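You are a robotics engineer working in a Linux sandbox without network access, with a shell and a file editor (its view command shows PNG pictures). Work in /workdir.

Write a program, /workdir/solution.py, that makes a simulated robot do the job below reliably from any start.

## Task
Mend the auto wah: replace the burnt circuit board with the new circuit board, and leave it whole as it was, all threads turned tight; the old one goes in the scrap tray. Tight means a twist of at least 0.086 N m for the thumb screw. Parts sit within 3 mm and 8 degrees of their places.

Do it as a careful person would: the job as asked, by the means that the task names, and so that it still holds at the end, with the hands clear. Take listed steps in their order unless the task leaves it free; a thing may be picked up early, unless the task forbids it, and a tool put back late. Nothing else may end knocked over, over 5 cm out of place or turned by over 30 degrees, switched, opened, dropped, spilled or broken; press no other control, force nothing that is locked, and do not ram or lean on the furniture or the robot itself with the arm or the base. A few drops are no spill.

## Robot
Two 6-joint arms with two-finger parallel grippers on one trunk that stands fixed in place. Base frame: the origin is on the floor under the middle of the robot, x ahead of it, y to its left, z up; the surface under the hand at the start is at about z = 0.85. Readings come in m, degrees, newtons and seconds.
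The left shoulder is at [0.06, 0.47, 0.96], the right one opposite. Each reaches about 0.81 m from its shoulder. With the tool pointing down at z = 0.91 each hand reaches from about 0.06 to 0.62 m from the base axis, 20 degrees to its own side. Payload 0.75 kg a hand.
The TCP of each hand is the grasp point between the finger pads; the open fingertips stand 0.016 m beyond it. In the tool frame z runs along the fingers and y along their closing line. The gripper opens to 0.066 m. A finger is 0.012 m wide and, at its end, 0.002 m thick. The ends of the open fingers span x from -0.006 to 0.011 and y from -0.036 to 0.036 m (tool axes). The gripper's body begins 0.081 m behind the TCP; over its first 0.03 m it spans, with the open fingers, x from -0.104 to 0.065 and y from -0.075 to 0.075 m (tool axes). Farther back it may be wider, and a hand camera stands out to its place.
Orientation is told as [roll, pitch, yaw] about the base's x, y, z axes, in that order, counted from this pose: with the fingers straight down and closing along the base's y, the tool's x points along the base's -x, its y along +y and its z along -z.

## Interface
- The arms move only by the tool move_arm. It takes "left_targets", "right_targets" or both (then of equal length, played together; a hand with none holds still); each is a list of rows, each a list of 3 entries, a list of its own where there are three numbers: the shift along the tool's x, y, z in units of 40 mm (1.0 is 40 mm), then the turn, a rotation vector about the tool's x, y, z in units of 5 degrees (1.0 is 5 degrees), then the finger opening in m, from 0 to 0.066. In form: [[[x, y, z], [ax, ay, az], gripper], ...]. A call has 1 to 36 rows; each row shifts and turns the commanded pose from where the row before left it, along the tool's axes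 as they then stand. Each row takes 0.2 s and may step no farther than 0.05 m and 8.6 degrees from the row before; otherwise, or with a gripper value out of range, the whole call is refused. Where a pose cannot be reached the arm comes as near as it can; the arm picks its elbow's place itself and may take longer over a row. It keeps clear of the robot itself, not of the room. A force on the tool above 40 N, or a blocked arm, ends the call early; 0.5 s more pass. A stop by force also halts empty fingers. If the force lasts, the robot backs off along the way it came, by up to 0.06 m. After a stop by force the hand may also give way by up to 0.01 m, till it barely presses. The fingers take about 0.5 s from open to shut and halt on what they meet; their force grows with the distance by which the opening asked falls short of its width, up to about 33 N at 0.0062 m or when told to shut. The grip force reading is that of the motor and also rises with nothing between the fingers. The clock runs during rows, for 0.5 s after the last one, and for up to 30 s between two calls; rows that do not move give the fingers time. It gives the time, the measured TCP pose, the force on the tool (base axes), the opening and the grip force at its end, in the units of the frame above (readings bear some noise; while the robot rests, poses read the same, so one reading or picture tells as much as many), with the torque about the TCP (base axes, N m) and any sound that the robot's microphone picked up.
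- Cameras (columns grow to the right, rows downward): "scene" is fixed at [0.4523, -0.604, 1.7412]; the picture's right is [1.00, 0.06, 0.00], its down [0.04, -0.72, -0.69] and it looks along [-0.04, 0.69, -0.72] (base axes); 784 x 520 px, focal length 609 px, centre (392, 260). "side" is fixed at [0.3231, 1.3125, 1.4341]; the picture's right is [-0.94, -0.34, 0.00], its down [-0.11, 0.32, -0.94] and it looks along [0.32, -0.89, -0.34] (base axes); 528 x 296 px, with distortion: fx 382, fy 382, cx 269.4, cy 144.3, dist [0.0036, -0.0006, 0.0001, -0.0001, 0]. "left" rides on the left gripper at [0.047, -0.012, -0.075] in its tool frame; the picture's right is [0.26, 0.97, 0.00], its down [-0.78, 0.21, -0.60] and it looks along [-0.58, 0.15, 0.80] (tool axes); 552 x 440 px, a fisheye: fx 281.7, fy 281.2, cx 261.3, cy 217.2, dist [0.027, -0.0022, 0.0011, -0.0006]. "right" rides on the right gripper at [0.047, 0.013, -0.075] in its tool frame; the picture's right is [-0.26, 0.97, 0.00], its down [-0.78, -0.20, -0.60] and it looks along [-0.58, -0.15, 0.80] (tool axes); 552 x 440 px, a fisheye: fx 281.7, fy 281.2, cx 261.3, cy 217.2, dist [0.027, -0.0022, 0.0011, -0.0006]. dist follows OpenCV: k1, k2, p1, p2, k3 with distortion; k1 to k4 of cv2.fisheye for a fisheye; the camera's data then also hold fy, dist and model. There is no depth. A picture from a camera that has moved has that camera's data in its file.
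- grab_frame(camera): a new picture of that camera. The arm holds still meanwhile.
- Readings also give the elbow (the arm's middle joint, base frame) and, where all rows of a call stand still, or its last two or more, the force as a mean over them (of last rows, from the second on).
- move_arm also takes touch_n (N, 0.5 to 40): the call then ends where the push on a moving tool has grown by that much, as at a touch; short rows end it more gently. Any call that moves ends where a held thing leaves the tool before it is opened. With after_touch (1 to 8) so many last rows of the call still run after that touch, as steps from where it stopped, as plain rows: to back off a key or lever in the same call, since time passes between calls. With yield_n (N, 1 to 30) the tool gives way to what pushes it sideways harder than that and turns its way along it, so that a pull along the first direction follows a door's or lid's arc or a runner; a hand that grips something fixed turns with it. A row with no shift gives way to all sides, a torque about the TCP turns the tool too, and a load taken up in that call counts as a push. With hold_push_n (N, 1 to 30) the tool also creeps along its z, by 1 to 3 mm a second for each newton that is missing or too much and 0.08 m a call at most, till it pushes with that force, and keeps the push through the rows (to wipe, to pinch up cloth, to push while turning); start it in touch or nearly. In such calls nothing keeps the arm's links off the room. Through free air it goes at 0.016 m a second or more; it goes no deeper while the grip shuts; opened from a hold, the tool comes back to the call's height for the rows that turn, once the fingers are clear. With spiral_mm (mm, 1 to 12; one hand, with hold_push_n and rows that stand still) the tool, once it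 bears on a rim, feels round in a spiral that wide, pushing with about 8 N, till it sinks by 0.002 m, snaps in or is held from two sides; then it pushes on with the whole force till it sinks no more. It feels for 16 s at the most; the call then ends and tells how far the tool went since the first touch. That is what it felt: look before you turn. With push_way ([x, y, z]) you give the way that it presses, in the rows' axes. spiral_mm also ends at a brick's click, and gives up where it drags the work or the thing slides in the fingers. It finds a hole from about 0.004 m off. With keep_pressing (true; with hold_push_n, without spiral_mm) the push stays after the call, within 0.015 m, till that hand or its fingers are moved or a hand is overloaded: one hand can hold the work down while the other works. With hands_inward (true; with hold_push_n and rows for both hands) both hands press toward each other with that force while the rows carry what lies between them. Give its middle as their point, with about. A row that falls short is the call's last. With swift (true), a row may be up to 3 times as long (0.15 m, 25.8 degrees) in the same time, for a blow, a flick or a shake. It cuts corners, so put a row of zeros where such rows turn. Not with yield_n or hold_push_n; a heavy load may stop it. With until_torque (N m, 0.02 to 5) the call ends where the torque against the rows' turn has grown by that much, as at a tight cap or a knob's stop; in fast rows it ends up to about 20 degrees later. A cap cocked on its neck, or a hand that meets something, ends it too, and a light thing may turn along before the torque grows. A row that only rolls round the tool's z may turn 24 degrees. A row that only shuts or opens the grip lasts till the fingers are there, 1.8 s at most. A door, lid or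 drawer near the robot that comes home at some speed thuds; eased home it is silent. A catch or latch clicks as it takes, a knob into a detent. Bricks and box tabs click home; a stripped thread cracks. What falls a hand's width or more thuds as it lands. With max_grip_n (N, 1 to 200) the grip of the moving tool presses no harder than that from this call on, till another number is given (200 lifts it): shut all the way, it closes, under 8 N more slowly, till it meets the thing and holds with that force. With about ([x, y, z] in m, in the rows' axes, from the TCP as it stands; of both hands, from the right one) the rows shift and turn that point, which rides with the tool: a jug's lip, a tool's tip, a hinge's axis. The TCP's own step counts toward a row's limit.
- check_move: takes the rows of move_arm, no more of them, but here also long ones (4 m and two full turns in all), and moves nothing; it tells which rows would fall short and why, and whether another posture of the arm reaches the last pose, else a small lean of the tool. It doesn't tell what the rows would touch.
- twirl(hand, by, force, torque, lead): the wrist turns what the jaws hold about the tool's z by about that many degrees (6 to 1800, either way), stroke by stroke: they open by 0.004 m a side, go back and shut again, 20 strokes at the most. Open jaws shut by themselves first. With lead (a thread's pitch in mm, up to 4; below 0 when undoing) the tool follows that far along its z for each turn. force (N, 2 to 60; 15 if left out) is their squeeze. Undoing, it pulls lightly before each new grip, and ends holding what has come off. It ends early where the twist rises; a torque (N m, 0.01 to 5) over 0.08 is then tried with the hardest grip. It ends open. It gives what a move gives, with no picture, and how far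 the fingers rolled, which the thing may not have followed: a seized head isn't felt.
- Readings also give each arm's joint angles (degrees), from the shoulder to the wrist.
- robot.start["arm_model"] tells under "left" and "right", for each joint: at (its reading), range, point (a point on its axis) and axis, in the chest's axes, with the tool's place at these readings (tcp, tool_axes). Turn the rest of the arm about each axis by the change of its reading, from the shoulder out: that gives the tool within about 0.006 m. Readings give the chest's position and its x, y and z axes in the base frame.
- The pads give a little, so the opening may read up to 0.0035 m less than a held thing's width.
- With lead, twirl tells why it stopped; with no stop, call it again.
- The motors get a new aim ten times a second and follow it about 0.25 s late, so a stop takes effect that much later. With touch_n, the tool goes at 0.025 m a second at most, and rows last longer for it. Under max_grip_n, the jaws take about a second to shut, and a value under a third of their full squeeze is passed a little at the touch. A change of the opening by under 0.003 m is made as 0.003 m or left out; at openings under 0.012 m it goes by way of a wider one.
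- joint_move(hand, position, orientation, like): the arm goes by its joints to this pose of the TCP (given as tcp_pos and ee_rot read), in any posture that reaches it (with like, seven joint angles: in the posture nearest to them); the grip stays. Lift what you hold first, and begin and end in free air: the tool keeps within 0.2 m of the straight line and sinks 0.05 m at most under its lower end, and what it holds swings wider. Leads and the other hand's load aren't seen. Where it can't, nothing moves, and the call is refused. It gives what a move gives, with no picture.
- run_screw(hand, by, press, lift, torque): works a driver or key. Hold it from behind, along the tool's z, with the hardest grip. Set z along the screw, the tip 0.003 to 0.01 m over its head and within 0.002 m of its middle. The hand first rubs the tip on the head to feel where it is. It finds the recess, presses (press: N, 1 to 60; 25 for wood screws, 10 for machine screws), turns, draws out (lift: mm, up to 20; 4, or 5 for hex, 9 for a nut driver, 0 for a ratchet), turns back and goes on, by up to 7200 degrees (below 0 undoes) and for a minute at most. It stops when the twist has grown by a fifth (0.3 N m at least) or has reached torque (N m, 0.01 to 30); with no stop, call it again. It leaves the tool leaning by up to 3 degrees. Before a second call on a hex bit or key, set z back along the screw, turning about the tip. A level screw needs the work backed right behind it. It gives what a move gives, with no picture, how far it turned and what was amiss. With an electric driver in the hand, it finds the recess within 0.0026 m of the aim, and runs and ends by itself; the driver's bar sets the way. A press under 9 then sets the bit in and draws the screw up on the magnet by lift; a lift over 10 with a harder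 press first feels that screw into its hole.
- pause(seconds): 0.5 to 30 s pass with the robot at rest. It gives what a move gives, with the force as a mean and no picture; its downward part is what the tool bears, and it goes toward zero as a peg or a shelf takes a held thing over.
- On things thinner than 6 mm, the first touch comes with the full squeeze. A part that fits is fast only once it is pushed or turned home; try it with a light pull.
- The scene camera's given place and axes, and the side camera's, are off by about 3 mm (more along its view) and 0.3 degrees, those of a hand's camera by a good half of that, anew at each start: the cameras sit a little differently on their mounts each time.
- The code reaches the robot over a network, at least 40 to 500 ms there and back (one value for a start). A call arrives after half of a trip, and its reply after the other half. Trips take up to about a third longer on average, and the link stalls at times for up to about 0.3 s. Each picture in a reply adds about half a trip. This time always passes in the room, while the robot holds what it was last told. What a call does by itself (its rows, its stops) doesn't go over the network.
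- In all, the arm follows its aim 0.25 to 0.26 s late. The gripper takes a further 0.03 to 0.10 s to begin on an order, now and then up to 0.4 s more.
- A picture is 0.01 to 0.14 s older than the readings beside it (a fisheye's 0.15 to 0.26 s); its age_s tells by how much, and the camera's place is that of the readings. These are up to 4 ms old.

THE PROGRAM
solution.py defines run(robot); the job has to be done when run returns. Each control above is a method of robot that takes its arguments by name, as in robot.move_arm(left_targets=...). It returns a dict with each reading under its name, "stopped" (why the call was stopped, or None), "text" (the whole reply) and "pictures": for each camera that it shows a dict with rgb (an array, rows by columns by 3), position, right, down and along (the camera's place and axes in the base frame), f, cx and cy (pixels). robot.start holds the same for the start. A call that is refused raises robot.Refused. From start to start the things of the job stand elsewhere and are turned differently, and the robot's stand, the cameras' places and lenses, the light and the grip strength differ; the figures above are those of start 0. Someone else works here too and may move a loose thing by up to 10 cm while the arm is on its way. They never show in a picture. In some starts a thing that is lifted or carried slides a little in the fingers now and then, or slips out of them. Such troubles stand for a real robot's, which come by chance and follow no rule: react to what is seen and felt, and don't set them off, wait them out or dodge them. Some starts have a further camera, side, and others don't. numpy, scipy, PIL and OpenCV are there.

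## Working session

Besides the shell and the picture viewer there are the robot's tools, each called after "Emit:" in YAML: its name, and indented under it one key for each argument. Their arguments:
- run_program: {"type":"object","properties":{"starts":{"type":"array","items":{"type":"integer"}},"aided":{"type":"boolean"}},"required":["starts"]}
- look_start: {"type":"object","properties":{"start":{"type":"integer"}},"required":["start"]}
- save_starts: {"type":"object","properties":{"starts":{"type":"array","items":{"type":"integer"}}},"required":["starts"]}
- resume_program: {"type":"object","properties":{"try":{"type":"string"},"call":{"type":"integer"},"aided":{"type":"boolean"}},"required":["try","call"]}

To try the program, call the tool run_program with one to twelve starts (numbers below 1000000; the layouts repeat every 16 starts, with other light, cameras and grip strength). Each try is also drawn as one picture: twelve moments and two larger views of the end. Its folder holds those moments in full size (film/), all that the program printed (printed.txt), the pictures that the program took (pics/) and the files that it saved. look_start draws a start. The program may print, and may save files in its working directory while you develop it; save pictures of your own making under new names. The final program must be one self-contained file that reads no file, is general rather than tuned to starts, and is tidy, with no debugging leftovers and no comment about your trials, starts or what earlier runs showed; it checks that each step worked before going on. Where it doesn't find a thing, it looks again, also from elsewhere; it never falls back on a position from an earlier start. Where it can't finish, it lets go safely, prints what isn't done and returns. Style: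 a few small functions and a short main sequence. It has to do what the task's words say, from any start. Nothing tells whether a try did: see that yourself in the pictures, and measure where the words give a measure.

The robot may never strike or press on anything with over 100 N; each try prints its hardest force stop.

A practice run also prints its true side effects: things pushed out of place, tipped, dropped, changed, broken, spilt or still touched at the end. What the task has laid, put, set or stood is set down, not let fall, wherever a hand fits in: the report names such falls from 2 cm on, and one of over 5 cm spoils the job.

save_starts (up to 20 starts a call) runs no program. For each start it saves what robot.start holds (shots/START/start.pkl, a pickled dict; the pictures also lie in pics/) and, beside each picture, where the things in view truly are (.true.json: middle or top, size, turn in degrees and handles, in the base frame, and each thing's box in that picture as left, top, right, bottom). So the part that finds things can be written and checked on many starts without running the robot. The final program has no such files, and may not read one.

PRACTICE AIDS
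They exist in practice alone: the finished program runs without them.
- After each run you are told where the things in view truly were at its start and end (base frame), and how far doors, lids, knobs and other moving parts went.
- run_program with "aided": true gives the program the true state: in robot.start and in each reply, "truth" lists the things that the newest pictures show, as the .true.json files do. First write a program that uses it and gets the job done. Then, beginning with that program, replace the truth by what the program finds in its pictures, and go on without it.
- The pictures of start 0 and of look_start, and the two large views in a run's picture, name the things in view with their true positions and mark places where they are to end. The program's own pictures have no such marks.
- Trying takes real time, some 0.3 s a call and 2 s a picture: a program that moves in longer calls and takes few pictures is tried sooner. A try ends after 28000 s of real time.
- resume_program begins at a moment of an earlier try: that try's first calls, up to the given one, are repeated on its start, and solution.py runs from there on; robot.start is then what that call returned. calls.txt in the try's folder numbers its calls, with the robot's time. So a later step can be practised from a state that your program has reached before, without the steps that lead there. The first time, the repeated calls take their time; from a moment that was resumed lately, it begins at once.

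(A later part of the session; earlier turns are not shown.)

```bash
cd /workdir && sed -n '/STEP fit the new/,$p' runs/017_start1/log.txt | grep -v "miss" | awk '/STEP tighten/{t=1} !( /TRUE/ && (t ? !/screw/ : 0))' | grep -v "TRUE scrap" | cut -c1-250 | sed -n '1,200p' | grep -v "TRUE \(burnt\|wah\)" | awk '/TRUE/{ if (seen[$0]++) next } {print}'
```

```text
=== STEP fit the new board #183 t=301
   PLAN new board left yaw 60 lean -12 to case [ 0.     0.    -0.024] 0 cost 2.19
   LOOK 37 #189 left [ 0.5 -0.4  1.9  1.1 -1.1  0.5] board 0.87 [356.8, -83.9, 850.0] [0.0, 0.0, 85.0]
   PLAN new board left yaw 60 lean -12 to case [ 0.     0.    -0.024] 0 cost 2.20
   LOOK 38 #193 left [ 0.6  0.9  1.2  1.1 -1.   0.3] board 0.80 [356.8, -83.9, 850.0] [0.0, 0.0, 85.0]
   LOOK 39 #197 left [ 0.5  0.8  1.1  1.  -1.   0.2] board 0.84 [356.8, -83.9, 850.0] [0.0, 0.0, 85.0]
   LOOK 40 #200 left [ 0.3  1.3  1.5  1.  -1.   0.1] board 0.79 [356.8, -83.9, 850.0] [0.0, 0.0, 85.0]
#208 gripped left t=332.8 tool [ 0.3276 -0.0791  0.8697] [1.6, 11.7, 145.2] F [-0.5, -0.2, 0.0] T [-0.08, -0.01, 0.0] gap 0.0185 32.5 
   LOOK 41 #217 left [ 0.5  0.9  0.1  1.2 -0.6  0.4] case 0.89 [408.9, 120.4, 908.0] [0.0, 0.0, -0.2] | board 0.88 [-22.1, -12.7, -24.6] [10.0, -5.6, -60.5]
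   lowered to [-1.2 -0.   6.9 -0.7  0.4 -0.1]
   lowered to [-2.3  0.6  3.1 -0.5  0.7 -0.1]
   LOOK 42 #222 left [-0.   0.  -0.4  1.2 -0.7  0.2] board 0.89 [-22.1, -12.7, -24.6] [10.3, -5.6, -60.4] | case 0.78 [408.9, 120.4, 908.0] [0.0, 0.0, -0.2]
   LOOK 43 #231 left [ 0.   0.  -0.7  1.2 -0.8  0.2] board 0.89 [-22.1, -12.7, -24.6] [10.3, -5.8, -60.4] | case 0.82 [408.9, 120.4, 908.0] [0.0, 0.0, -0.2]
   lowered to [-1.1  0.4 -0.6 -0.7  0.3 -0.2]
   LOOK 44 #234 left [-0.3 -0.1 -0.7  1.2 -0.8  0.2] board 0.88 [-22.1, -12.7, -24.7] [10.2, -5.6, -60.3] | case 0.84 [408.9, 120.4, 908.0] [0.0, 0.0, -0.2]
   lowered to [ 0.7 -0.2  0.4 -0.7  0.1  0. ]
   LOOK 45 #243 left [-0.8  0.3 -0.7  1.2 -0.8  0.3] board 0.88 [-22.0, -12.7, -24.9] [10.5, -5.5, -60.2] | case 0.91 [408.9, 120.4, 908.0] [0.0, 0.0, -0.2]
   TRUE new circuit board [0.41, 0.12, 0.893] -90.0 1 [0.884, 0.903]
   TRUE blue battery [0.513, 0.265, 0.858] -90.0 0 [0.85, 0.867]
   TRUE back plate [0.407, 0.296, 0.857] -91.0 0 [0.85, 0.864]
   TRUE thumb screw [0.408, 0.347, 0.861] 25.0 0 [0.85, 0.872]
   TRUE thumb screw [0.407, 0.245, 0.861] 29.0 0 [0.85, 0.872]
#244 down left t=384.3 tool [0.4117 0.1501 0.904 ] [-0.5, 13.7, 59.4] F [1.3, -0.8, 7.2] T [0.27, 0.33, -0.16] gap 0.0185 33.5 
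   LOOK 46 #249 left [-0.8  0.6 -0.5  1.2 -0.8  0.4] board 0.84 [0.4, -0.1, -24.1] [-0.2, 0.1, -0.0] | case 0.70 [408.9, 120.4, 908.0] [0.0, 0.0, -0.2]
   TRUE new circuit board [0.41, 0.12, 0.893] -90.0 0 [0.884, 0.902]
=== STEP put the burnt board in the scrap tray #250 t=390
   PLAN burnt board left yaw 90 lean 0 to None [ 0.3339 -0.0346  0.85  ] 0 cost 2.76
   LOOK 47 #254 left [-0.8  0.6  0.4  1.3 -0.9  0.4] board 0.89 [512.5, 370.1, 850.0] [0.0, 0.0, -0.3]
   PLAN burnt board left yaw 90 lean 0 to None [ 0.3339 -0.0346  0.85  ] 0 cost 2.76
   LOOK 48 #258 left [ 0.2 -0.4  0.2  1.3 -0.8 -0. ] board 0.92 [512.5, 370.1, 850.0] [0.0, 0.0, -0.3]
   LOOK 49 #261 left [ 0.2 -0.6  0.2  1.4 -0.8 -0.2] board 0.91 [512.5, 370.1, 850.0] [0.0, 0.0, -0.3]
#266 gripped left t=407.2 tool [0.5123 0.3969 0.872 ] [0.5, 1.7, 89.5] F [6.5, -2.2, 1.4] T [-0.18, 0.22, -0.04] gap 0.0185 33.1 
   LOOK 50 #272 left [ 0.2 -0.6  0.2  1.4 -0.8 -0.2] board 0.88 [-26.6, -0.3, -22.0] [0.2, 0.1, -89.1]
#275 down left t=424.0 tool [ 0.3342 -0.0083  0.8713] [0.8, 1.8, 89.1] F [4.1, -6.7, 13.3] T [0.34, 0.35, -0.01] gap 0.0185 32.9 
   LOOK 51 #280 left [ 0.2 -0.6  0.8  0.9 -1.  -0.2] board 0.92 [333.7, -34.8, 850.0] [0.0, 0.0, -0.3]
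   PLAN burnt board right yaw 90 lean -4 to scrap tray [0.    0.    0.004] 165 cost 0.26
   LOOK 52 #287 right [-0.   0.  -0.4  0.6  0.9 -0.1] board 0.85 [334.2, -35.8, 850.0] [0.0, 0.0, 0.1]
   PLAN burnt board right yaw 90 lean -4 to scrap tray [0.    0.    0.004] 165 cost 0.22
   LOOK 53 #291 right [ 0.1 -1.1 -1.   0.6  0.8 -0.3] board 0.83 [334.2, -35.8, 850.0] [0.0, 0.0, 0.1]
   LOOK 54 #295 right [ 0.1 -1.3 -1.   0.6  0.8 -0.4] board 0.80 [334.2, -35.8, 850.0] [0.0, 0.0, 0.1]
   LOOK 55 #298 right [ 0.3 -1.4 -1.   0.6  0.8 -0.3] board 0.79 [334.2, -35.8, 850.0] [0.0, 0.0, 0.1]
#301 gripped right t=455.5 tool [ 0.3338 -0.008   0.8722] [-0.7, 4.5, 90.7] F [2.4, 4.4, -1.1] T [-0.17, -0.01, -0.07] gap 0.0185 32.9 
   LOOK 56 #307 right [ 0.3 -1.4  1.5  0.4  0.3 -0.1] tray 0.95 [505.3, -72.3, 850.0] [0.0, 0.0, -2.5] | board 0.95 [-26.3, -0.2, -23.8] [3.7, -0.1, -89.9]
   lowered to [-1.6 -1.  -9.4 -0.9  0.6  0.1]
   LOOK 57 #314 right [ 3.3 -3.4  0.8  0.4  0.2 -0.1] board 0.94 [-26.3, -0.2, -23.7] [3.9, -0.1, -89.9] | tray 0.98 [505.3, -72.3, 850.0] [0.0, 0.0, -2.5]
   LOOK 58 #317 right [ 3.2 -3.2  1.   0.7  0.1  0.5] board 0.92 [-26.3, -0.2, -23.7] [3.9, -0.2, -89.9] | tray 0.62 [505.3, -72.3, 850.0] [0.0, 0.0, -2.5]
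   lowered to [ 1.5 -0.2  1.1  0.5 -0.5  0.1]
   LOOK 59 #320 right [ 2.9 -3.1  1.8  0.8  0.1  0. ] board 0.94 [-26.2, -0.2, -23.9] [4.1, -0.2, -89.9] | tray 1.00 [505.3, -72.3, 850.0] [0.0, 0.0, -2.5]
#321 down right t=487.2 tool [ 0.498  -0.099   0.8777] [0.9, 3.9, -108.0] F [1.3, 1.7, 7.4] T [-0.25, 0.37, 0.02] gap 0.0185 33.1 
   LOOK 60 #326 right [ 2.7 -4.   1.2  1.1 -0.2  0.6] board 0.93 [1.5, -0.7, 5.5] [-0.6, 0.5, 164.9] | tray 0.93 [505.3, -72.3, 850.0] [0.0, 0.0, -2.5]
=== STEP put the battery back #327 t=493
   PLAN battery left yaw 0 lean 0 to new board [ 0.     -0.016   0.0016] 0 cost 0.00
   LOOK 61 #333 left [ 0.2 -0.5  1.8  0.8 -1.  -0.2] battery 0.97 [512.9, 264.6, 850.0] [0.0, 0.0, -0.9]
   PLAN battery left yaw 0 lean 0 to new board [ 0.     -0.016   0.0016] 0 cost 0.00
   LOOK 62 #337 left [ 0.1 -1.   1.1  0.8 -1.  -0.5] battery 0.67 [512.9, 264.6, 850.0] [0.0, 0.0, -0.9]
   LOOK 63 #340 left [ 0.1 -1.   1.1  0.8 -1.  -0.5] battery 0.42 [512.9, 264.6, 850.0] [0.0, 0.0, -0.9]
#343 gripped left t=514.3 tool [0.5147 0.2644 0.87  ] [-0.5, 0.6, -0.6] F [7.6, -3.9, 0.8] T [0.13, 0.22, -0.02] gap 0.0252 33.1 
   LOOK 64 #349 left [ 0.5  0.5  0.8  0.9 -0.9  0.4] board 0.79 [0.2, -0.4, -24.1] [-0.2, 0.1, 0.0] | case 0.98 [408.9, 120.4, 908.0] [0.0, 0.0, -0.2] | battery 0.55 [-1.9, 0.3, -20.2] [1.0, 0.1, -0.3]
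   lowered to [-1.  -0.2  3.4 -0.  -0.2  0.1]
   LOOK 65 #353 left [ 0.  -0.5  0.4  0.7 -1.1  0.5] battery 0.95 [-2.0, 0.3, -19.5] [0.6, 0.1, 0.3] | board 0.80 [0.4, -0.2, -24.1] [-0.2, 0.1, 0.1] | case 0.95 [408.9, 120.4, 908.0] [0.0, 0.0, -0.2]
   lowered to [-0.3  0.9  0.3  0.3 -0.5  0. ]
   LOOK 66 #358 left [-0.1 -0.8  0.6  0.6 -1.2  0.4] battery 0.68 [-2.0, 0.2, -19.5] [0.3, 0.3, 0.3] | board 0.82 [0.4, -0.1, -24.1] [-0.2, 0.1, 0.1] | case 0.92 [408.9, 120.4, 908.0] [0.0, 0.0, -0.2]
   lowered to [ 0.7 -0.1 -0.1  0.3 -0.6 -0.2]
   LOOK 67 #369 left [-0.5 -0.6  0.5  0.6 -1.2  0.3] battery 0.68 [-2.0, 0.2, -19.5] [0.4, 0.5, -0.0] | board 0.81 [0.4, -0.2, -24.1] [-0.2, 0.1, 0.0] | case 0.90 [408.9, 120.4, 908.0] [0.0, 0.0, -0.2]
   TRUE blue battery [0.41, 0.104, 0.894] -90.0 0 [0.885, 0.903]
#370 down left t=545.4 tool [0.4114 0.1043 0.9048] [-0.9, 0.4, -1.0] F [3.7, -3.2, 12.6] T [0.42, 0.28, 0.0] gap 0.0252 32.8 
   LOOK 68 #375 left [ 0.  -0.5  0.7  0.6 -1.3  0.4] battery 0.71 [2.1, -15.8, 0.3] [-1.2, -2.0, -0.3] | board 0.70 [0.4, -0.3, -24.1] [-0.2, 0.1, 0.0] | case 0.97 [408.9, 120.4, 908.0] [0.0, 0.0, -0.2]
   TRUE blue battery [0.41, 0.104, 0.894] -90.0 0 [0.886, 0.903]
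   PLAN battery left yaw 0 lean 0 to new board [ 0.     -0.016   0.0016] 0 cost 0.00
   LOOK 69 #381 left [ 0.2 -0.5  0.7  0.7 -1.3  0.5] battery 0.70 [2.0, -16.0, 0.3] [-1.2, -2.0, -0.3] | board 0.78 [0.4, -0.2, -24.1] [-0.2, 0.1, 0.0] | case 0.95 [408.9, 120.4, 908.0] [0.0, 0.0, -0.2]
   PLAN battery left yaw 0 lean 0 to new board [ 0.     -0.016   0.0016] 0 cost 0.00
   LOOK 70 #385 left [-0.2 -0.8  0.6  0.8 -1.3  0.4] battery 0.71 [1.7, -16.1, 0.3] [-1.2, -2.0, -0.4] | board 0.78 [0.5, -0.2, -24.1] [-0.2, 0.1, 0.1] | case 0.96 [408.9, 120.4, 908.0] [0.0, 0.0, -0.2]
   LOOK 71 #388 left [-0.  -0.4  0.6  0.8 -1.4  0.3] battery 0.56 [1.1, -16.0, 0.2] [-1.2, -2.0, -0.2] | board 0.74 [0.5, 0.0, -24.1] [-0.2, 0.1, -0.0] | case 0.87 [408.9, 120.4, 908.0] [0.0, 0.0, -0.2]
#389 gripped left t=564.5 tool [0.4114 0.1054 0.9055] [-2.1, -1.0, -0.9] F [7.4, -6.6, 2.9] T [0.2, 0.29, 0.0] gap 0.0252 32.7 
   LOOK 72 #395 left [ 0.2  0.5  0.4  0.9 -1.1  0.4] board 0.79 [-0.1, 0.4, -24.1] [-0.2, 0.1, 0.1] | case 0.96 [408.9, 120.4, 908.0] [0.0, 0.0, -0.2] | battery 0.61 [-2.3, 0.6, -21.1] [2.0, 2.3, 0.1]
   lowered to [-0.1  1.   2.6 -0.1 -0.3 -0.2]
   LOOK 73 #399 left [ 0.  -0.8  0.6  0.8 -1.2  0.5] battery 0.95 [-2.4, 0.5, -20.2] [2.2, 2.1, 0.3] | board 0.84 [0.1, 0.5, -24.1] [-0.2, 0.1, 0.1] | case 0.88 [408.9, 120.4, 908.0] [0.0, 0.0, -0.2]
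   lowered to [-0.6  1.2  2.3  0.3 -0.5 -0.1]
   LOOK 74 #402 left [-0.3 -1.1  0.7  0.7 -1.2  0.3] battery 0.71 [-2.4, 0.4, -20.1] [2.1, 2.4, 0.3] | board 0.81 [0.0, 0.5, -24.1] [-0.2, 0.1, 0.0] | case 0.89 [408.9, 120.4, 908.0] [0.0, 0.0, -0.2]
   lowered to [-0.7  0.7  0.2 -0.  -0.7 -0.1]
   LOOK 75 #406 left [-0.3 -1.1  0.8  0.7 -1.2  0.3] battery 0.85 [-2.5, 0.4, -20.2] [1.5, 2.5, 0.2] | board 0.84 [-0.2, 0.3, -24.1] [-0.2, 0.1, -0.2] | case 0.89 [408.9, 120.4, 908.0] [0.0, 0.0, -0.2]
   TRUE new circuit board [0.41, 0.121, 0.893] -90.0 0 [0.884, 0.902]
   TRUE blue battery [0.409, 0.106, 0.894] -90.0 1 [0.885, 0.903]
#407 down left t=586.9 tool [0.4096 0.1059 0.906 ] [-3.0, -1.9, -0.8] F [3.1, -3.3, 8.7] T [0.3, 0.44, 0.02] gap 0.0252 32.8 
   LOOK 76 #412 left [-0.3 -0.7  0.5  0.6 -1.3  0.4] battery 0.81 [1.9, -15.4, 0.8] [-0.8, 4.3, 0.3] | board 0.74 [-0.2, 0.3, -24.1] [-0.2, 0.1, -0.1] | case 0.94 [408.9, 120.4, 908.0] [0.0, 0.0, -0.2]
   TRUE blue battery [0.409, 0.105, 0.894] -90.0 0 [0.886, 0.903]
   PLAN battery left yaw 0 lean 0 to new board [ 0.     -0.016   0.0016] 0 cost 0.00
   LOOK 77 #417 left [ 0.2 -0.7  0.5  0.7 -1.2  0.7] battery 0.88 [-0.2, -15.4, 1.0] [-0.8, 4.3, 0.2] | board 0.80 [-0.3, 0.2, -24.1] [-0.2, 0.1, -0.2] | case 0.93 [408.9, 120.4, 908.0] [0.0, 0.0, -0.2]
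   PLAN battery left yaw 0 lean 0 to new board [ 0.     -0.016   0.0016] 0 cost 0.00
   LOOK 78 #421 left [ 0.3 -0.7  0.4  0.7 -1.2  0.5] battery 0.76 [0.9, -15.4, 0.9] [-0.8, 4.3, 0.3] | board 0.78 [-0.2, 0.3, -24.1] [-0.2, 0.1, 0.0] | case 0.89 [408.9, 120.4, 908.0] [0.0, 0.0, -0.2]
   LOOK 79 #425 left [ 0.  -0.6  0.6  0.8 -1.1  0.4] battery 0.79 [1.0, -15.5, 0.9] [-0.8, 4.3, 0.2] | board 0.80 [-0.2, 0.4, -24.1] [-0.2, 0.1, 0.1] | case 0.84 [408.9, 120.4, 908.0] [0.0, 0.0, -0.2]
#430 gripped left t=608.9 tool [0.4138 0.1057 0.907 ] [-1.9, 5.4, -0.5] F [1.6, -2.1, 0.1] T [0.02, -0.06, -0.01] gap 0.0252 33.1 
   LOOK 80 #436 left [ 0.6  0.   0.3  0.9 -1.   0.4] board 0.79 [-0.3, 0.2, -24.1] [-0.2, 0.1, -0.1] | case 0.96 [408.9, 120.4, 908.0] [0.0, 0.0, -0.2] | battery 0.55 [-2.5, 0.2, -23.7] [0.4, 3.1, 0.1]
   lowered to [-0.5  0.3  2.1 -0.3 -0.2  0. ]
   LOOK 81 #440 left [ 0.4 -1.   0.7  0.7 -1.2  0.4] battery 0.79 [-2.7, 0.6, -23.1] [0.8, 3.2, 1.4] | board 0.82 [-0.1, 0.3, -24.1] [-0.2, 0.1, -0.1] | case 0.88 [408.9, 120.4, 908.0] [0.0, 0.0, -0.2]
   lowered to [-1.   1.2  0.2  0.1 -0.5  0.2]
   LOOK 82 #443 left [ 0.2 -1.2  0.9  0.6 -1.2  0.3] battery 0.79 [-2.8, 0.7, -23.0] [1.2, 3.3, 1.4] | board 0.77 [-0.2, 0.2, -24.1] [-0.2, 0.1, -0.2] | case 0.86 [408.9, 120.4, 908.0] [0.0, 0.0, -0.2]
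   lowered to [ 2.   0.9  1.4  0.  -1.1  0.3]
   LOOK 83 #448 left [-0.1 -1.2  1.1  0.6 -1.3  0.3] battery 0.82 [-2.6, 0.8, -23.3] [1.4, 3.8, 1.3] | board 0.83 [-0.0, 0.4, -24.1] [-0.2, 0.1, -0.4] | case 0.80 [408.9, 120.4, 908.0] [0.0, 0.0, -0.2]
   TRUE new circuit board [0.409, 0.121, 0.893] -91.0 0 [0.884, 0.902]
   TRUE blue battery [0.408, 0.105, 0.897] -92.0 8 [0.885, 0.909]
#449 down left t=632.0 tool [0.4115 0.1053 0.9103] [-1.9, -3.1, -1.6] F [-4.0, 4.6, 7.5] T [-0.04, 0.04, -0.02] gap 0.0252 32.8 
   LOOK 84 #454 left [ 0.1 -1.   0.8  0.6 -1.3  0.4] battery 0.76 [2.1, -15.5, 1.2] [0.1, 3.0, -0.1] | board 0.75 [0.0, 0.3, -24.1] [-0.2, 0.1, -0.5] | case 0.92 [408.9, 120.4, 908.0] [0.0, 0.0, -0.2]
   TRUE blue battery [0.409, 0.105, 0.894] -91.0 0 [0.886, 0.903]
   PLAN battery left yaw 0 lean 0 to new board [ 0.     -0.016   0.0016] 0 cost 0.00
   LOOK 85 #459 left [ 0.5 -0.6  0.8  0.6 -1.2  0.6] battery 0.82 [0.2, -15.3, 1.2] [0.1, 3.0, -0.2] | board 0.76 [-0.2, 0.2, -24.1] [-0.2, 0.1, -0.5] | case 0.97 [408.9, 120.4, 908.0] [0.0, 0.0, -0.2]
   PLAN battery left yaw 0 lean 0 to new board [ 0.     -0.016   0.0016] 0 cost 0.00
   LOOK 86 #463 left [ 0.4 -0.8  0.3  0.6 -1.3  0.4] battery 0.78 [1.3, -15.4, 1.2] [0.1, 3.0, -0.2] | board 0.73 [-0.1, 0.3, -24.1] [-0.2, 0.1, -0.3] | case 0.91 [408.9, 120.4, 908.0] [0.0, 0.0, -0.2]
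   LOOK 87 #467 left [ 0.2 -0.8  0.3  0.7 -1.2  0.3] battery 0.70 [1.7, -15.5, 1.2] [0.1, 3.0, -0.4] | board 0.75 [0.0, 0.4, -24.1] [-0.2, 0.1, -0.3] | case 0.89 [408.9, 120.4, 908.0] [0.0, 0.0, -0.2]
#469 gripped left t=651.4 tool [0.4141 0.1056 0.9067] [-1.3, 4.0, -1.4] F [4.4, -6.1, 0.9] T [0.24, 0.11, -0.03] gap 0.0252 33.1 
   LOOK 88 #475 left [ 0.8 -0.   0.6  1.  -1.   0.3] board 0.80 [-0.1, 0.1, -24.1] [-0.2, 0.1, -0.2] | case 0.96 [408.9, 120.4, 908.0] [0.0, 0.0, -0.2] | battery 0.53 [-2.7, 0.1, -22.0] [-0.0, -0.6, -0.0]
   lowered to [-0.7  0.2  2.2 -0.  -0.1 -0.2]
   LOOK 89 #479 left [ 0.3 -1.   0.6  0.7 -1.3  0.5] battery 0.67 [-2.9, 0.5, -23.5] [0.2, 1.1, 1.0] | board 0.78 [-0.0, 0.2, -24.1] [-0.2, 0.1, -0.2] | case 0.93 [408.9, 120.4, 908.0] [0.0, 0.0, -0.2]
   lowered to [-1.2  2.  -2.   0.2  0.4 -0.2]
   LOOK 90 #482 left [ 0.3 -1.1  0.6  0.7 -1.3  0.3] battery 0.79 [-2.9, 0.7, -23.9] [0.7, 2.3, 1.4] | board 0.82 [0.0, 0.3, -24.1] [-0.2, 0.1, -0.2] | case 0.90 [408.9, 120.4, 908.0] [0.0, 0.0, -0.2]
   lowered to [ 1.9  1.2 -0.  -0.6 -0.   0.4]
   LOOK 91 #490 left [ 0.2 -1.3  0.5  0.6 -1.2  0.3] battery 0.82 [-2.9, 0.8, -24.1] [0.9, 3.5, 1.6] | board 0.83 [0.0, 0.4, -24.1] [-0.2, 0.1, -0.6] | case 0.89 [408.9, 120.4, 908.0] [0.0, 0.0, -0.2]
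   TRUE blue battery [0.408, 0.105, 0.896] -91.0 5 [0.885, 0.907]
#491 down left t=676.3 tool [0.4126 0.1055 0.9094] [-2.2, -1.0, -1.6] F [3.2, -1.0, 8.1] T [0.26, 0.31, 0.06] gap 0.0252 32.5 
   LOOK 92 #496 left [ 0.3 -0.9  0.7  0.6 -1.3  0.5] battery 0.81 [1.8, -15.4, 1.6] [-0.3, 0.7, 0.2] | board 0.75 [0.1, 0.3, -24.1] [-0.2, 0.1, -0.6] | case 0.95 [408.9, 120.4, 908.0] [0.0, 0.0, -0.2]
=== STEP put the back plate on #497 t=682
   PLAN back plate left yaw 0 lean 0 to case [0. 0. 0.] 0 cost 0.00
   LOOK 93 #501 left [ 0.3 -0.9  0.5  0.9 -1.2  0.5] plate 0.99 [406.7, 294.6, 853.0] [0.0, 0.0, -0.6] | screw 1.00 [-0.1, 50.9, 8.4] [0.0, 0.0, 0.0] | screw 1.00 [0.2, -51.2, 8.7] [0.0, 0.0, 0.0]
   PLAN back plate left yaw 0 lean 0 to case [0. 0. 0.] 0 cost 0.00
```

```bash
cd /workdir && sed -n '/STEP put the back plate/,$p' runs/017_start1/log.txt | grep -v "miss" | grep -v "TRUE \(burnt\|wah\|scrap\|new\|blue\)" | awk '/STEP tighten/{t=1} !(t && /LOOK|TRUE back/)' | awk '/TRUE/{ if (seen[$0]++) next } {print}' | sed 's/\[0.0, 0.0, 0.0\]//g' | cut -c1-330
```

```text
=== STEP put the back plate on #497 t=682
   PLAN back plate left yaw 0 lean 0 to case [0. 0. 0.] 0 cost 0.00
   LOOK 93 #501 left [ 0.3 -0.9  0.5  0.9 -1.2  0.5] plate 0.99 [406.7, 294.6, 853.0] [0.0, 0.0, -0.6] | screw 1.00 [-0.1, 50.9, 8.4]  | screw 1.00 [0.2, -51.2, 8.7] 
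   PLAN back plate left yaw 0 lean 0 to case [0. 0. 0.] 0 cost 0.00
   LOOK 94 #505 left [ 0.1 -1.4  0.5  0.7 -1.1  0.2] plate 0.99 [406.7, 294.6, 853.0] [0.0, 0.0, -0.6] | screw 1.00 [-0.2, 50.9, 8.4]  | screw 0.84 [0.1, -51.2, 8.4] 
   LOOK 95 #508 left [ 0.  -1.6  0.2  0.7 -1.   0.1] plate 0.97 [406.7, 294.6, 853.0] [0.0, 0.0, -0.6] | screw 0.80 [-0.3, 51.0, 8.5]  | screw 0.83 [0.1, -51.3, 8.4] 
#512 gripped left t=697.7 tool [0.4086 0.2947 0.874 ] [-1.1, 0.9, -0.6] F [4.0, -0.5, 0.2] T [0.13, 0.3, 0.01] gap 0.0353 32.9 
   LOOK 96 #518 left [ 0.8 -0.2 -0.   0.8 -1.   0.4] case 0.92 [408.9, 120.4, 908.0] [0.0, 0.0, -0.2] | plate 0.90 [-1.6, -0.1, -21.2] [0.3, 0.1, 0.0]
   lowered to [-0.2  1.2 -0.5  0.4 -0.4  0.2]
   LOOK 97 #522 left [ 1.  -0.2 -0.   0.8 -1.   0.1] plate 0.96 [-1.5, -0.1, -21.3] [0.4, -0.0, 0.1] | case 1.00 [408.9, 120.4, 908.0] [0.0, 0.0, -0.2]
   lowered to [ 0.8 -0.1  3.3  0.3 -0.6  0. ]
   LOOK 98 #527 left [ 0.5 -0.2 -0.   0.8 -1.   0. ] plate 0.95 [-1.6, -0.1, -21.2] [0.4, -0.0, 0.0] | case 1.00 [408.9, 120.4, 908.0] [0.0, 0.0, -0.2]
   lowered to [ 0.6  0.2 -0.6  0.3 -0.6 -0.1]
   LOOK 99 #538 left [ 0.  -0.2 -0.   0.8 -1.   0.1] plate 0.96 [-1.7, -0.1, -21.2] [0.5, 0.8, 0.0] | case 1.00 [408.9, 120.4, 908.0] [0.0, 0.0, -0.2]
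   TRUE back plate [0.41, 0.12, 0.912] -90.0 0 [0.905, 0.919]
   TRUE thumb screw [0.41, 0.171, 0.914] 23.0 0 [0.903, 0.925]
   TRUE thumb screw [0.41, 0.069, 0.914] 30.0 0 [0.903, 0.925]
#539 down left t=726.8 tool [0.4104 0.1207 0.9287] [-0.9, 0.4, -0.4] F [4.1, -2.7, 10.8] T [0.48, 0.28, -0.05] gap 0.0353 32.7 
   LOOK 100 #544 left [ 0.2 -0.4  0.2  0.8 -1.   0.2] plate 0.89 [-0.2, 0.2, -0.4] [0.4, 0.3, -0.1] | screw 1.00 [-0.4, 51.1, 7.3]  | screw 0.93 [0.0, -51.0, 5.5] 
=== STEP tighten the first screw #545 t=732
   screw at [-0.28 51.29  6.9 ]
#560 turned left t=750.0 tool [0.4083 0.1719 0.9341] [1.2, 0.1, 155.3] F [1.0, -0.9, 6.1] T [0.03, 0.07, 0.03] gap 0.0144 32.2 
   TRUE thumb screw [0.41, 0.171, 0.913] 54.0 0 [0.903, 0.924]
   screw at [-0.28 51.14  6.47]
#567 turned left t=761.2 tool [0.4082 0.1718 0.933 ] [1.1, 0.4, 155.7] F [-1.6, 0.8, 2.0] T [-0.23, 0.08, 0.06] gap 0.0144 33.2 
   TRUE thumb screw [0.409, 0.171, 0.913] 83.0 0 [0.902, 0.923]
   screw at [-0.3  50.95  6.11]
#576 turned left t=774.1 tool [0.4093 0.1718 0.9328] [1.3, 0.4, 155.4] F [0.1, -0.9, 5.0] T [0.19, 0.23, 0.0] gap 0.0144 33.2 
   TRUE thumb screw [0.41, 0.171, 0.912] 114.0 0 [0.901, 0.923]
   screw at [-0.29 50.74  5.1 ]
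#583 turned left t=785.3 tool [0.4086 0.1715 0.9318] [1.3, 0.1, 155.4] F [0.9, -2.4, 4.3] T [0.11, 0.24, 0.01] gap 0.0144 33.1 
   TRUE thumb screw [0.41, 0.171, 0.911] 144.0 0 [0.901, 0.922]
   screw at [-0.19 50.65  4.69]
#590 turned left t=800.6 tool [0.4079 0.1714 0.9308] [1.3, 0.0, 155.5] F [-1.4, 0.9, 3.8] T [-0.01, -0.17, -0.02] gap 0.0144 33.0 
   TRUE thumb screw [0.41, 0.171, 0.911] 174.0 0 [0.9, 0.921]
   screw at [-0.11 50.53  4.19]
#598 turned left t=816.8 tool [0.4105 0.1708 0.9298] [1.5, 0.3, 155.4] F [6.1, -4.2, 8.1] T [0.29, 0.27, 0.01] gap 0.0144 32.7 
   TRUE thumb screw [0.41, 0.171, 0.91] -156.0 0 [0.899, 0.921]
   screw at [-0.07 50.47  3.66]
#605 send left t=830.2 tool [0.4093 0.1723 0.9296] [-0.8, -1.1, -86.7] F [2.1, -0.6, 0.7] T [-0.05, 0.05, -0.11] gap 0.0144 33.2 stopped in row 24 (left hand): the torque grew by the amount asked; the commanded pose is now the measured one
#605 turned left t=830.2 tool [0.4093 0.1723 0.9296] [-0.8, -1.1, -86.7] F [2.1, -0.6, 0.7] T [-0.05, 0.05, -0.11] gap 0.0144 33.2 stopped in row 24 (left hand): the torque grew by the amount asked; the commanded pose is now the measured one
   TRUE thumb screw [0.411, 0.171, 0.91] -7.0 0 [0.899, 0.92]
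   TRUE thumb screw [0.411, 0.069, 0.914] 30.0 0 [0.903, 0.925]
#607 opened left t=831.4 tool [0.4096 0.1716 0.9294] [-0.7, -1.2, -85.0] F [-2.0, 1.9, -1.6] T [-0.01, 0.07, 0.0] gap 0.0254 0.0 
=== STEP tighten the second screw #607 t=831
   screw at [ -0.   -51.28   7.27]
#623 turned left t=853.0 tool [0.4085 0.0695 0.9337] [1.5, -0.3, 147.0] F [-2.8, 2.7, 1.2] T [-0.05, 0.11, 0.04] gap 0.0144 32.5 
   TRUE thumb screw [0.411, 0.069, 0.913] 60.0 0 [0.903, 0.924]
   screw at [ -0.02 -51.43   7.08]
#630 turned left t=864.4 tool [0.4078 0.0694 0.9327] [1.4, -0.4, 147.0] F [-0.4, 0.0, 3.0] T [0.19, 0.3, 0.01] gap 0.0144 33.4 
   TRUE thumb screw [0.41, 0.069, 0.913] 91.0 0 [0.902, 0.923]
   screw at [  0.01 -51.55   6.57]
#637 turned left t=875.8 tool [0.409  0.0689 0.9341] [1.2, -0.3, 147.0] F [-0.5, 1.7, 2.3] T [0.13, 0.03, -0.01] gap 0.0144 33.3 
   TRUE thumb screw [0.41, 0.171, 0.91] -7.0 0 [0.899, 0.92]
   TRUE thumb screw [0.41, 0.069, 0.912] 121.0 0 [0.901, 0.923]
   screw at [  0.05 -51.63   6.07]
#645 turned left t=887.7 tool [0.4094 0.0685 0.9335] [1.2, -0.3, 147.1] F [-5.1, 5.5, -0.5] T [0.22, -0.02, 0.01] gap 0.0144 32.6 
   TRUE thumb screw [0.41, 0.069, 0.911] 152.0 0 [0.901, 0.922]
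   screw at [  0.08 -51.73   5.72]
#653 turned left t=899.8 tool [0.4082 0.069  0.9288] [1.1, -0.6, 147.2] F [-6.6, 6.5, 0.7] T [0.17, -0.07, -0.02] gap 0.0144 32.8 
   TRUE thumb screw [0.41, 0.171, 0.91] -8.0 0 [0.899, 0.92]
   TRUE thumb screw [0.409, 0.069, 0.911] -177.0 0 [0.9, 0.922]
   screw at [  0.07 -51.8    5.22]
#660 turned left t=911.0 tool [0.4094 0.069  0.9297] [0.8, -0.7, 146.9] F [-3.4, 4.7, 0.6] T [0.1, 0.11, -0.01] gap 0.0144 32.8 
   TRUE thumb screw [0.41, 0.069, 0.91] -147.0 0 [0.899, 0.921]
   screw at [  0.15 -51.86   4.59]
#667 send left t=925.0 tool [0.4084 0.0695 0.9301] [-1.1, -0.6, -116.6] F [-2.0, 3.8, 0.3] T [-0.08, -0.12, -0.22] gap 0.0144 32.8 stopped in row 26 (left hand): the torque grew by the amount asked; the commanded pose is now the measured one
#667 turned left t=925.0 tool [0.4084 0.0695 0.9301] [-1.1, -0.6, -116.6] F [-2.0, 3.8, 0.3] T [-0.08, -0.12, -0.22] gap 0.0144 32.8 stopped in row 26 (left hand): the torque grew by the amount asked; the commanded pose is now the measured one
   TRUE thumb screw [0.411, 0.17, 0.91] -7.0 0 [0.899, 0.92]
   TRUE thumb screw [0.411, 0.068, 0.91] -15.0 0 [0.899, 0.92]
#669 opened left t=926.5 tool [0.4075 0.0702 0.9284] [-1.4, -0.5, -116.2] F [6.6, -6.9, -0.6] T [0.08, -0.01, -0.01] gap 0.0254 0.2 
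```

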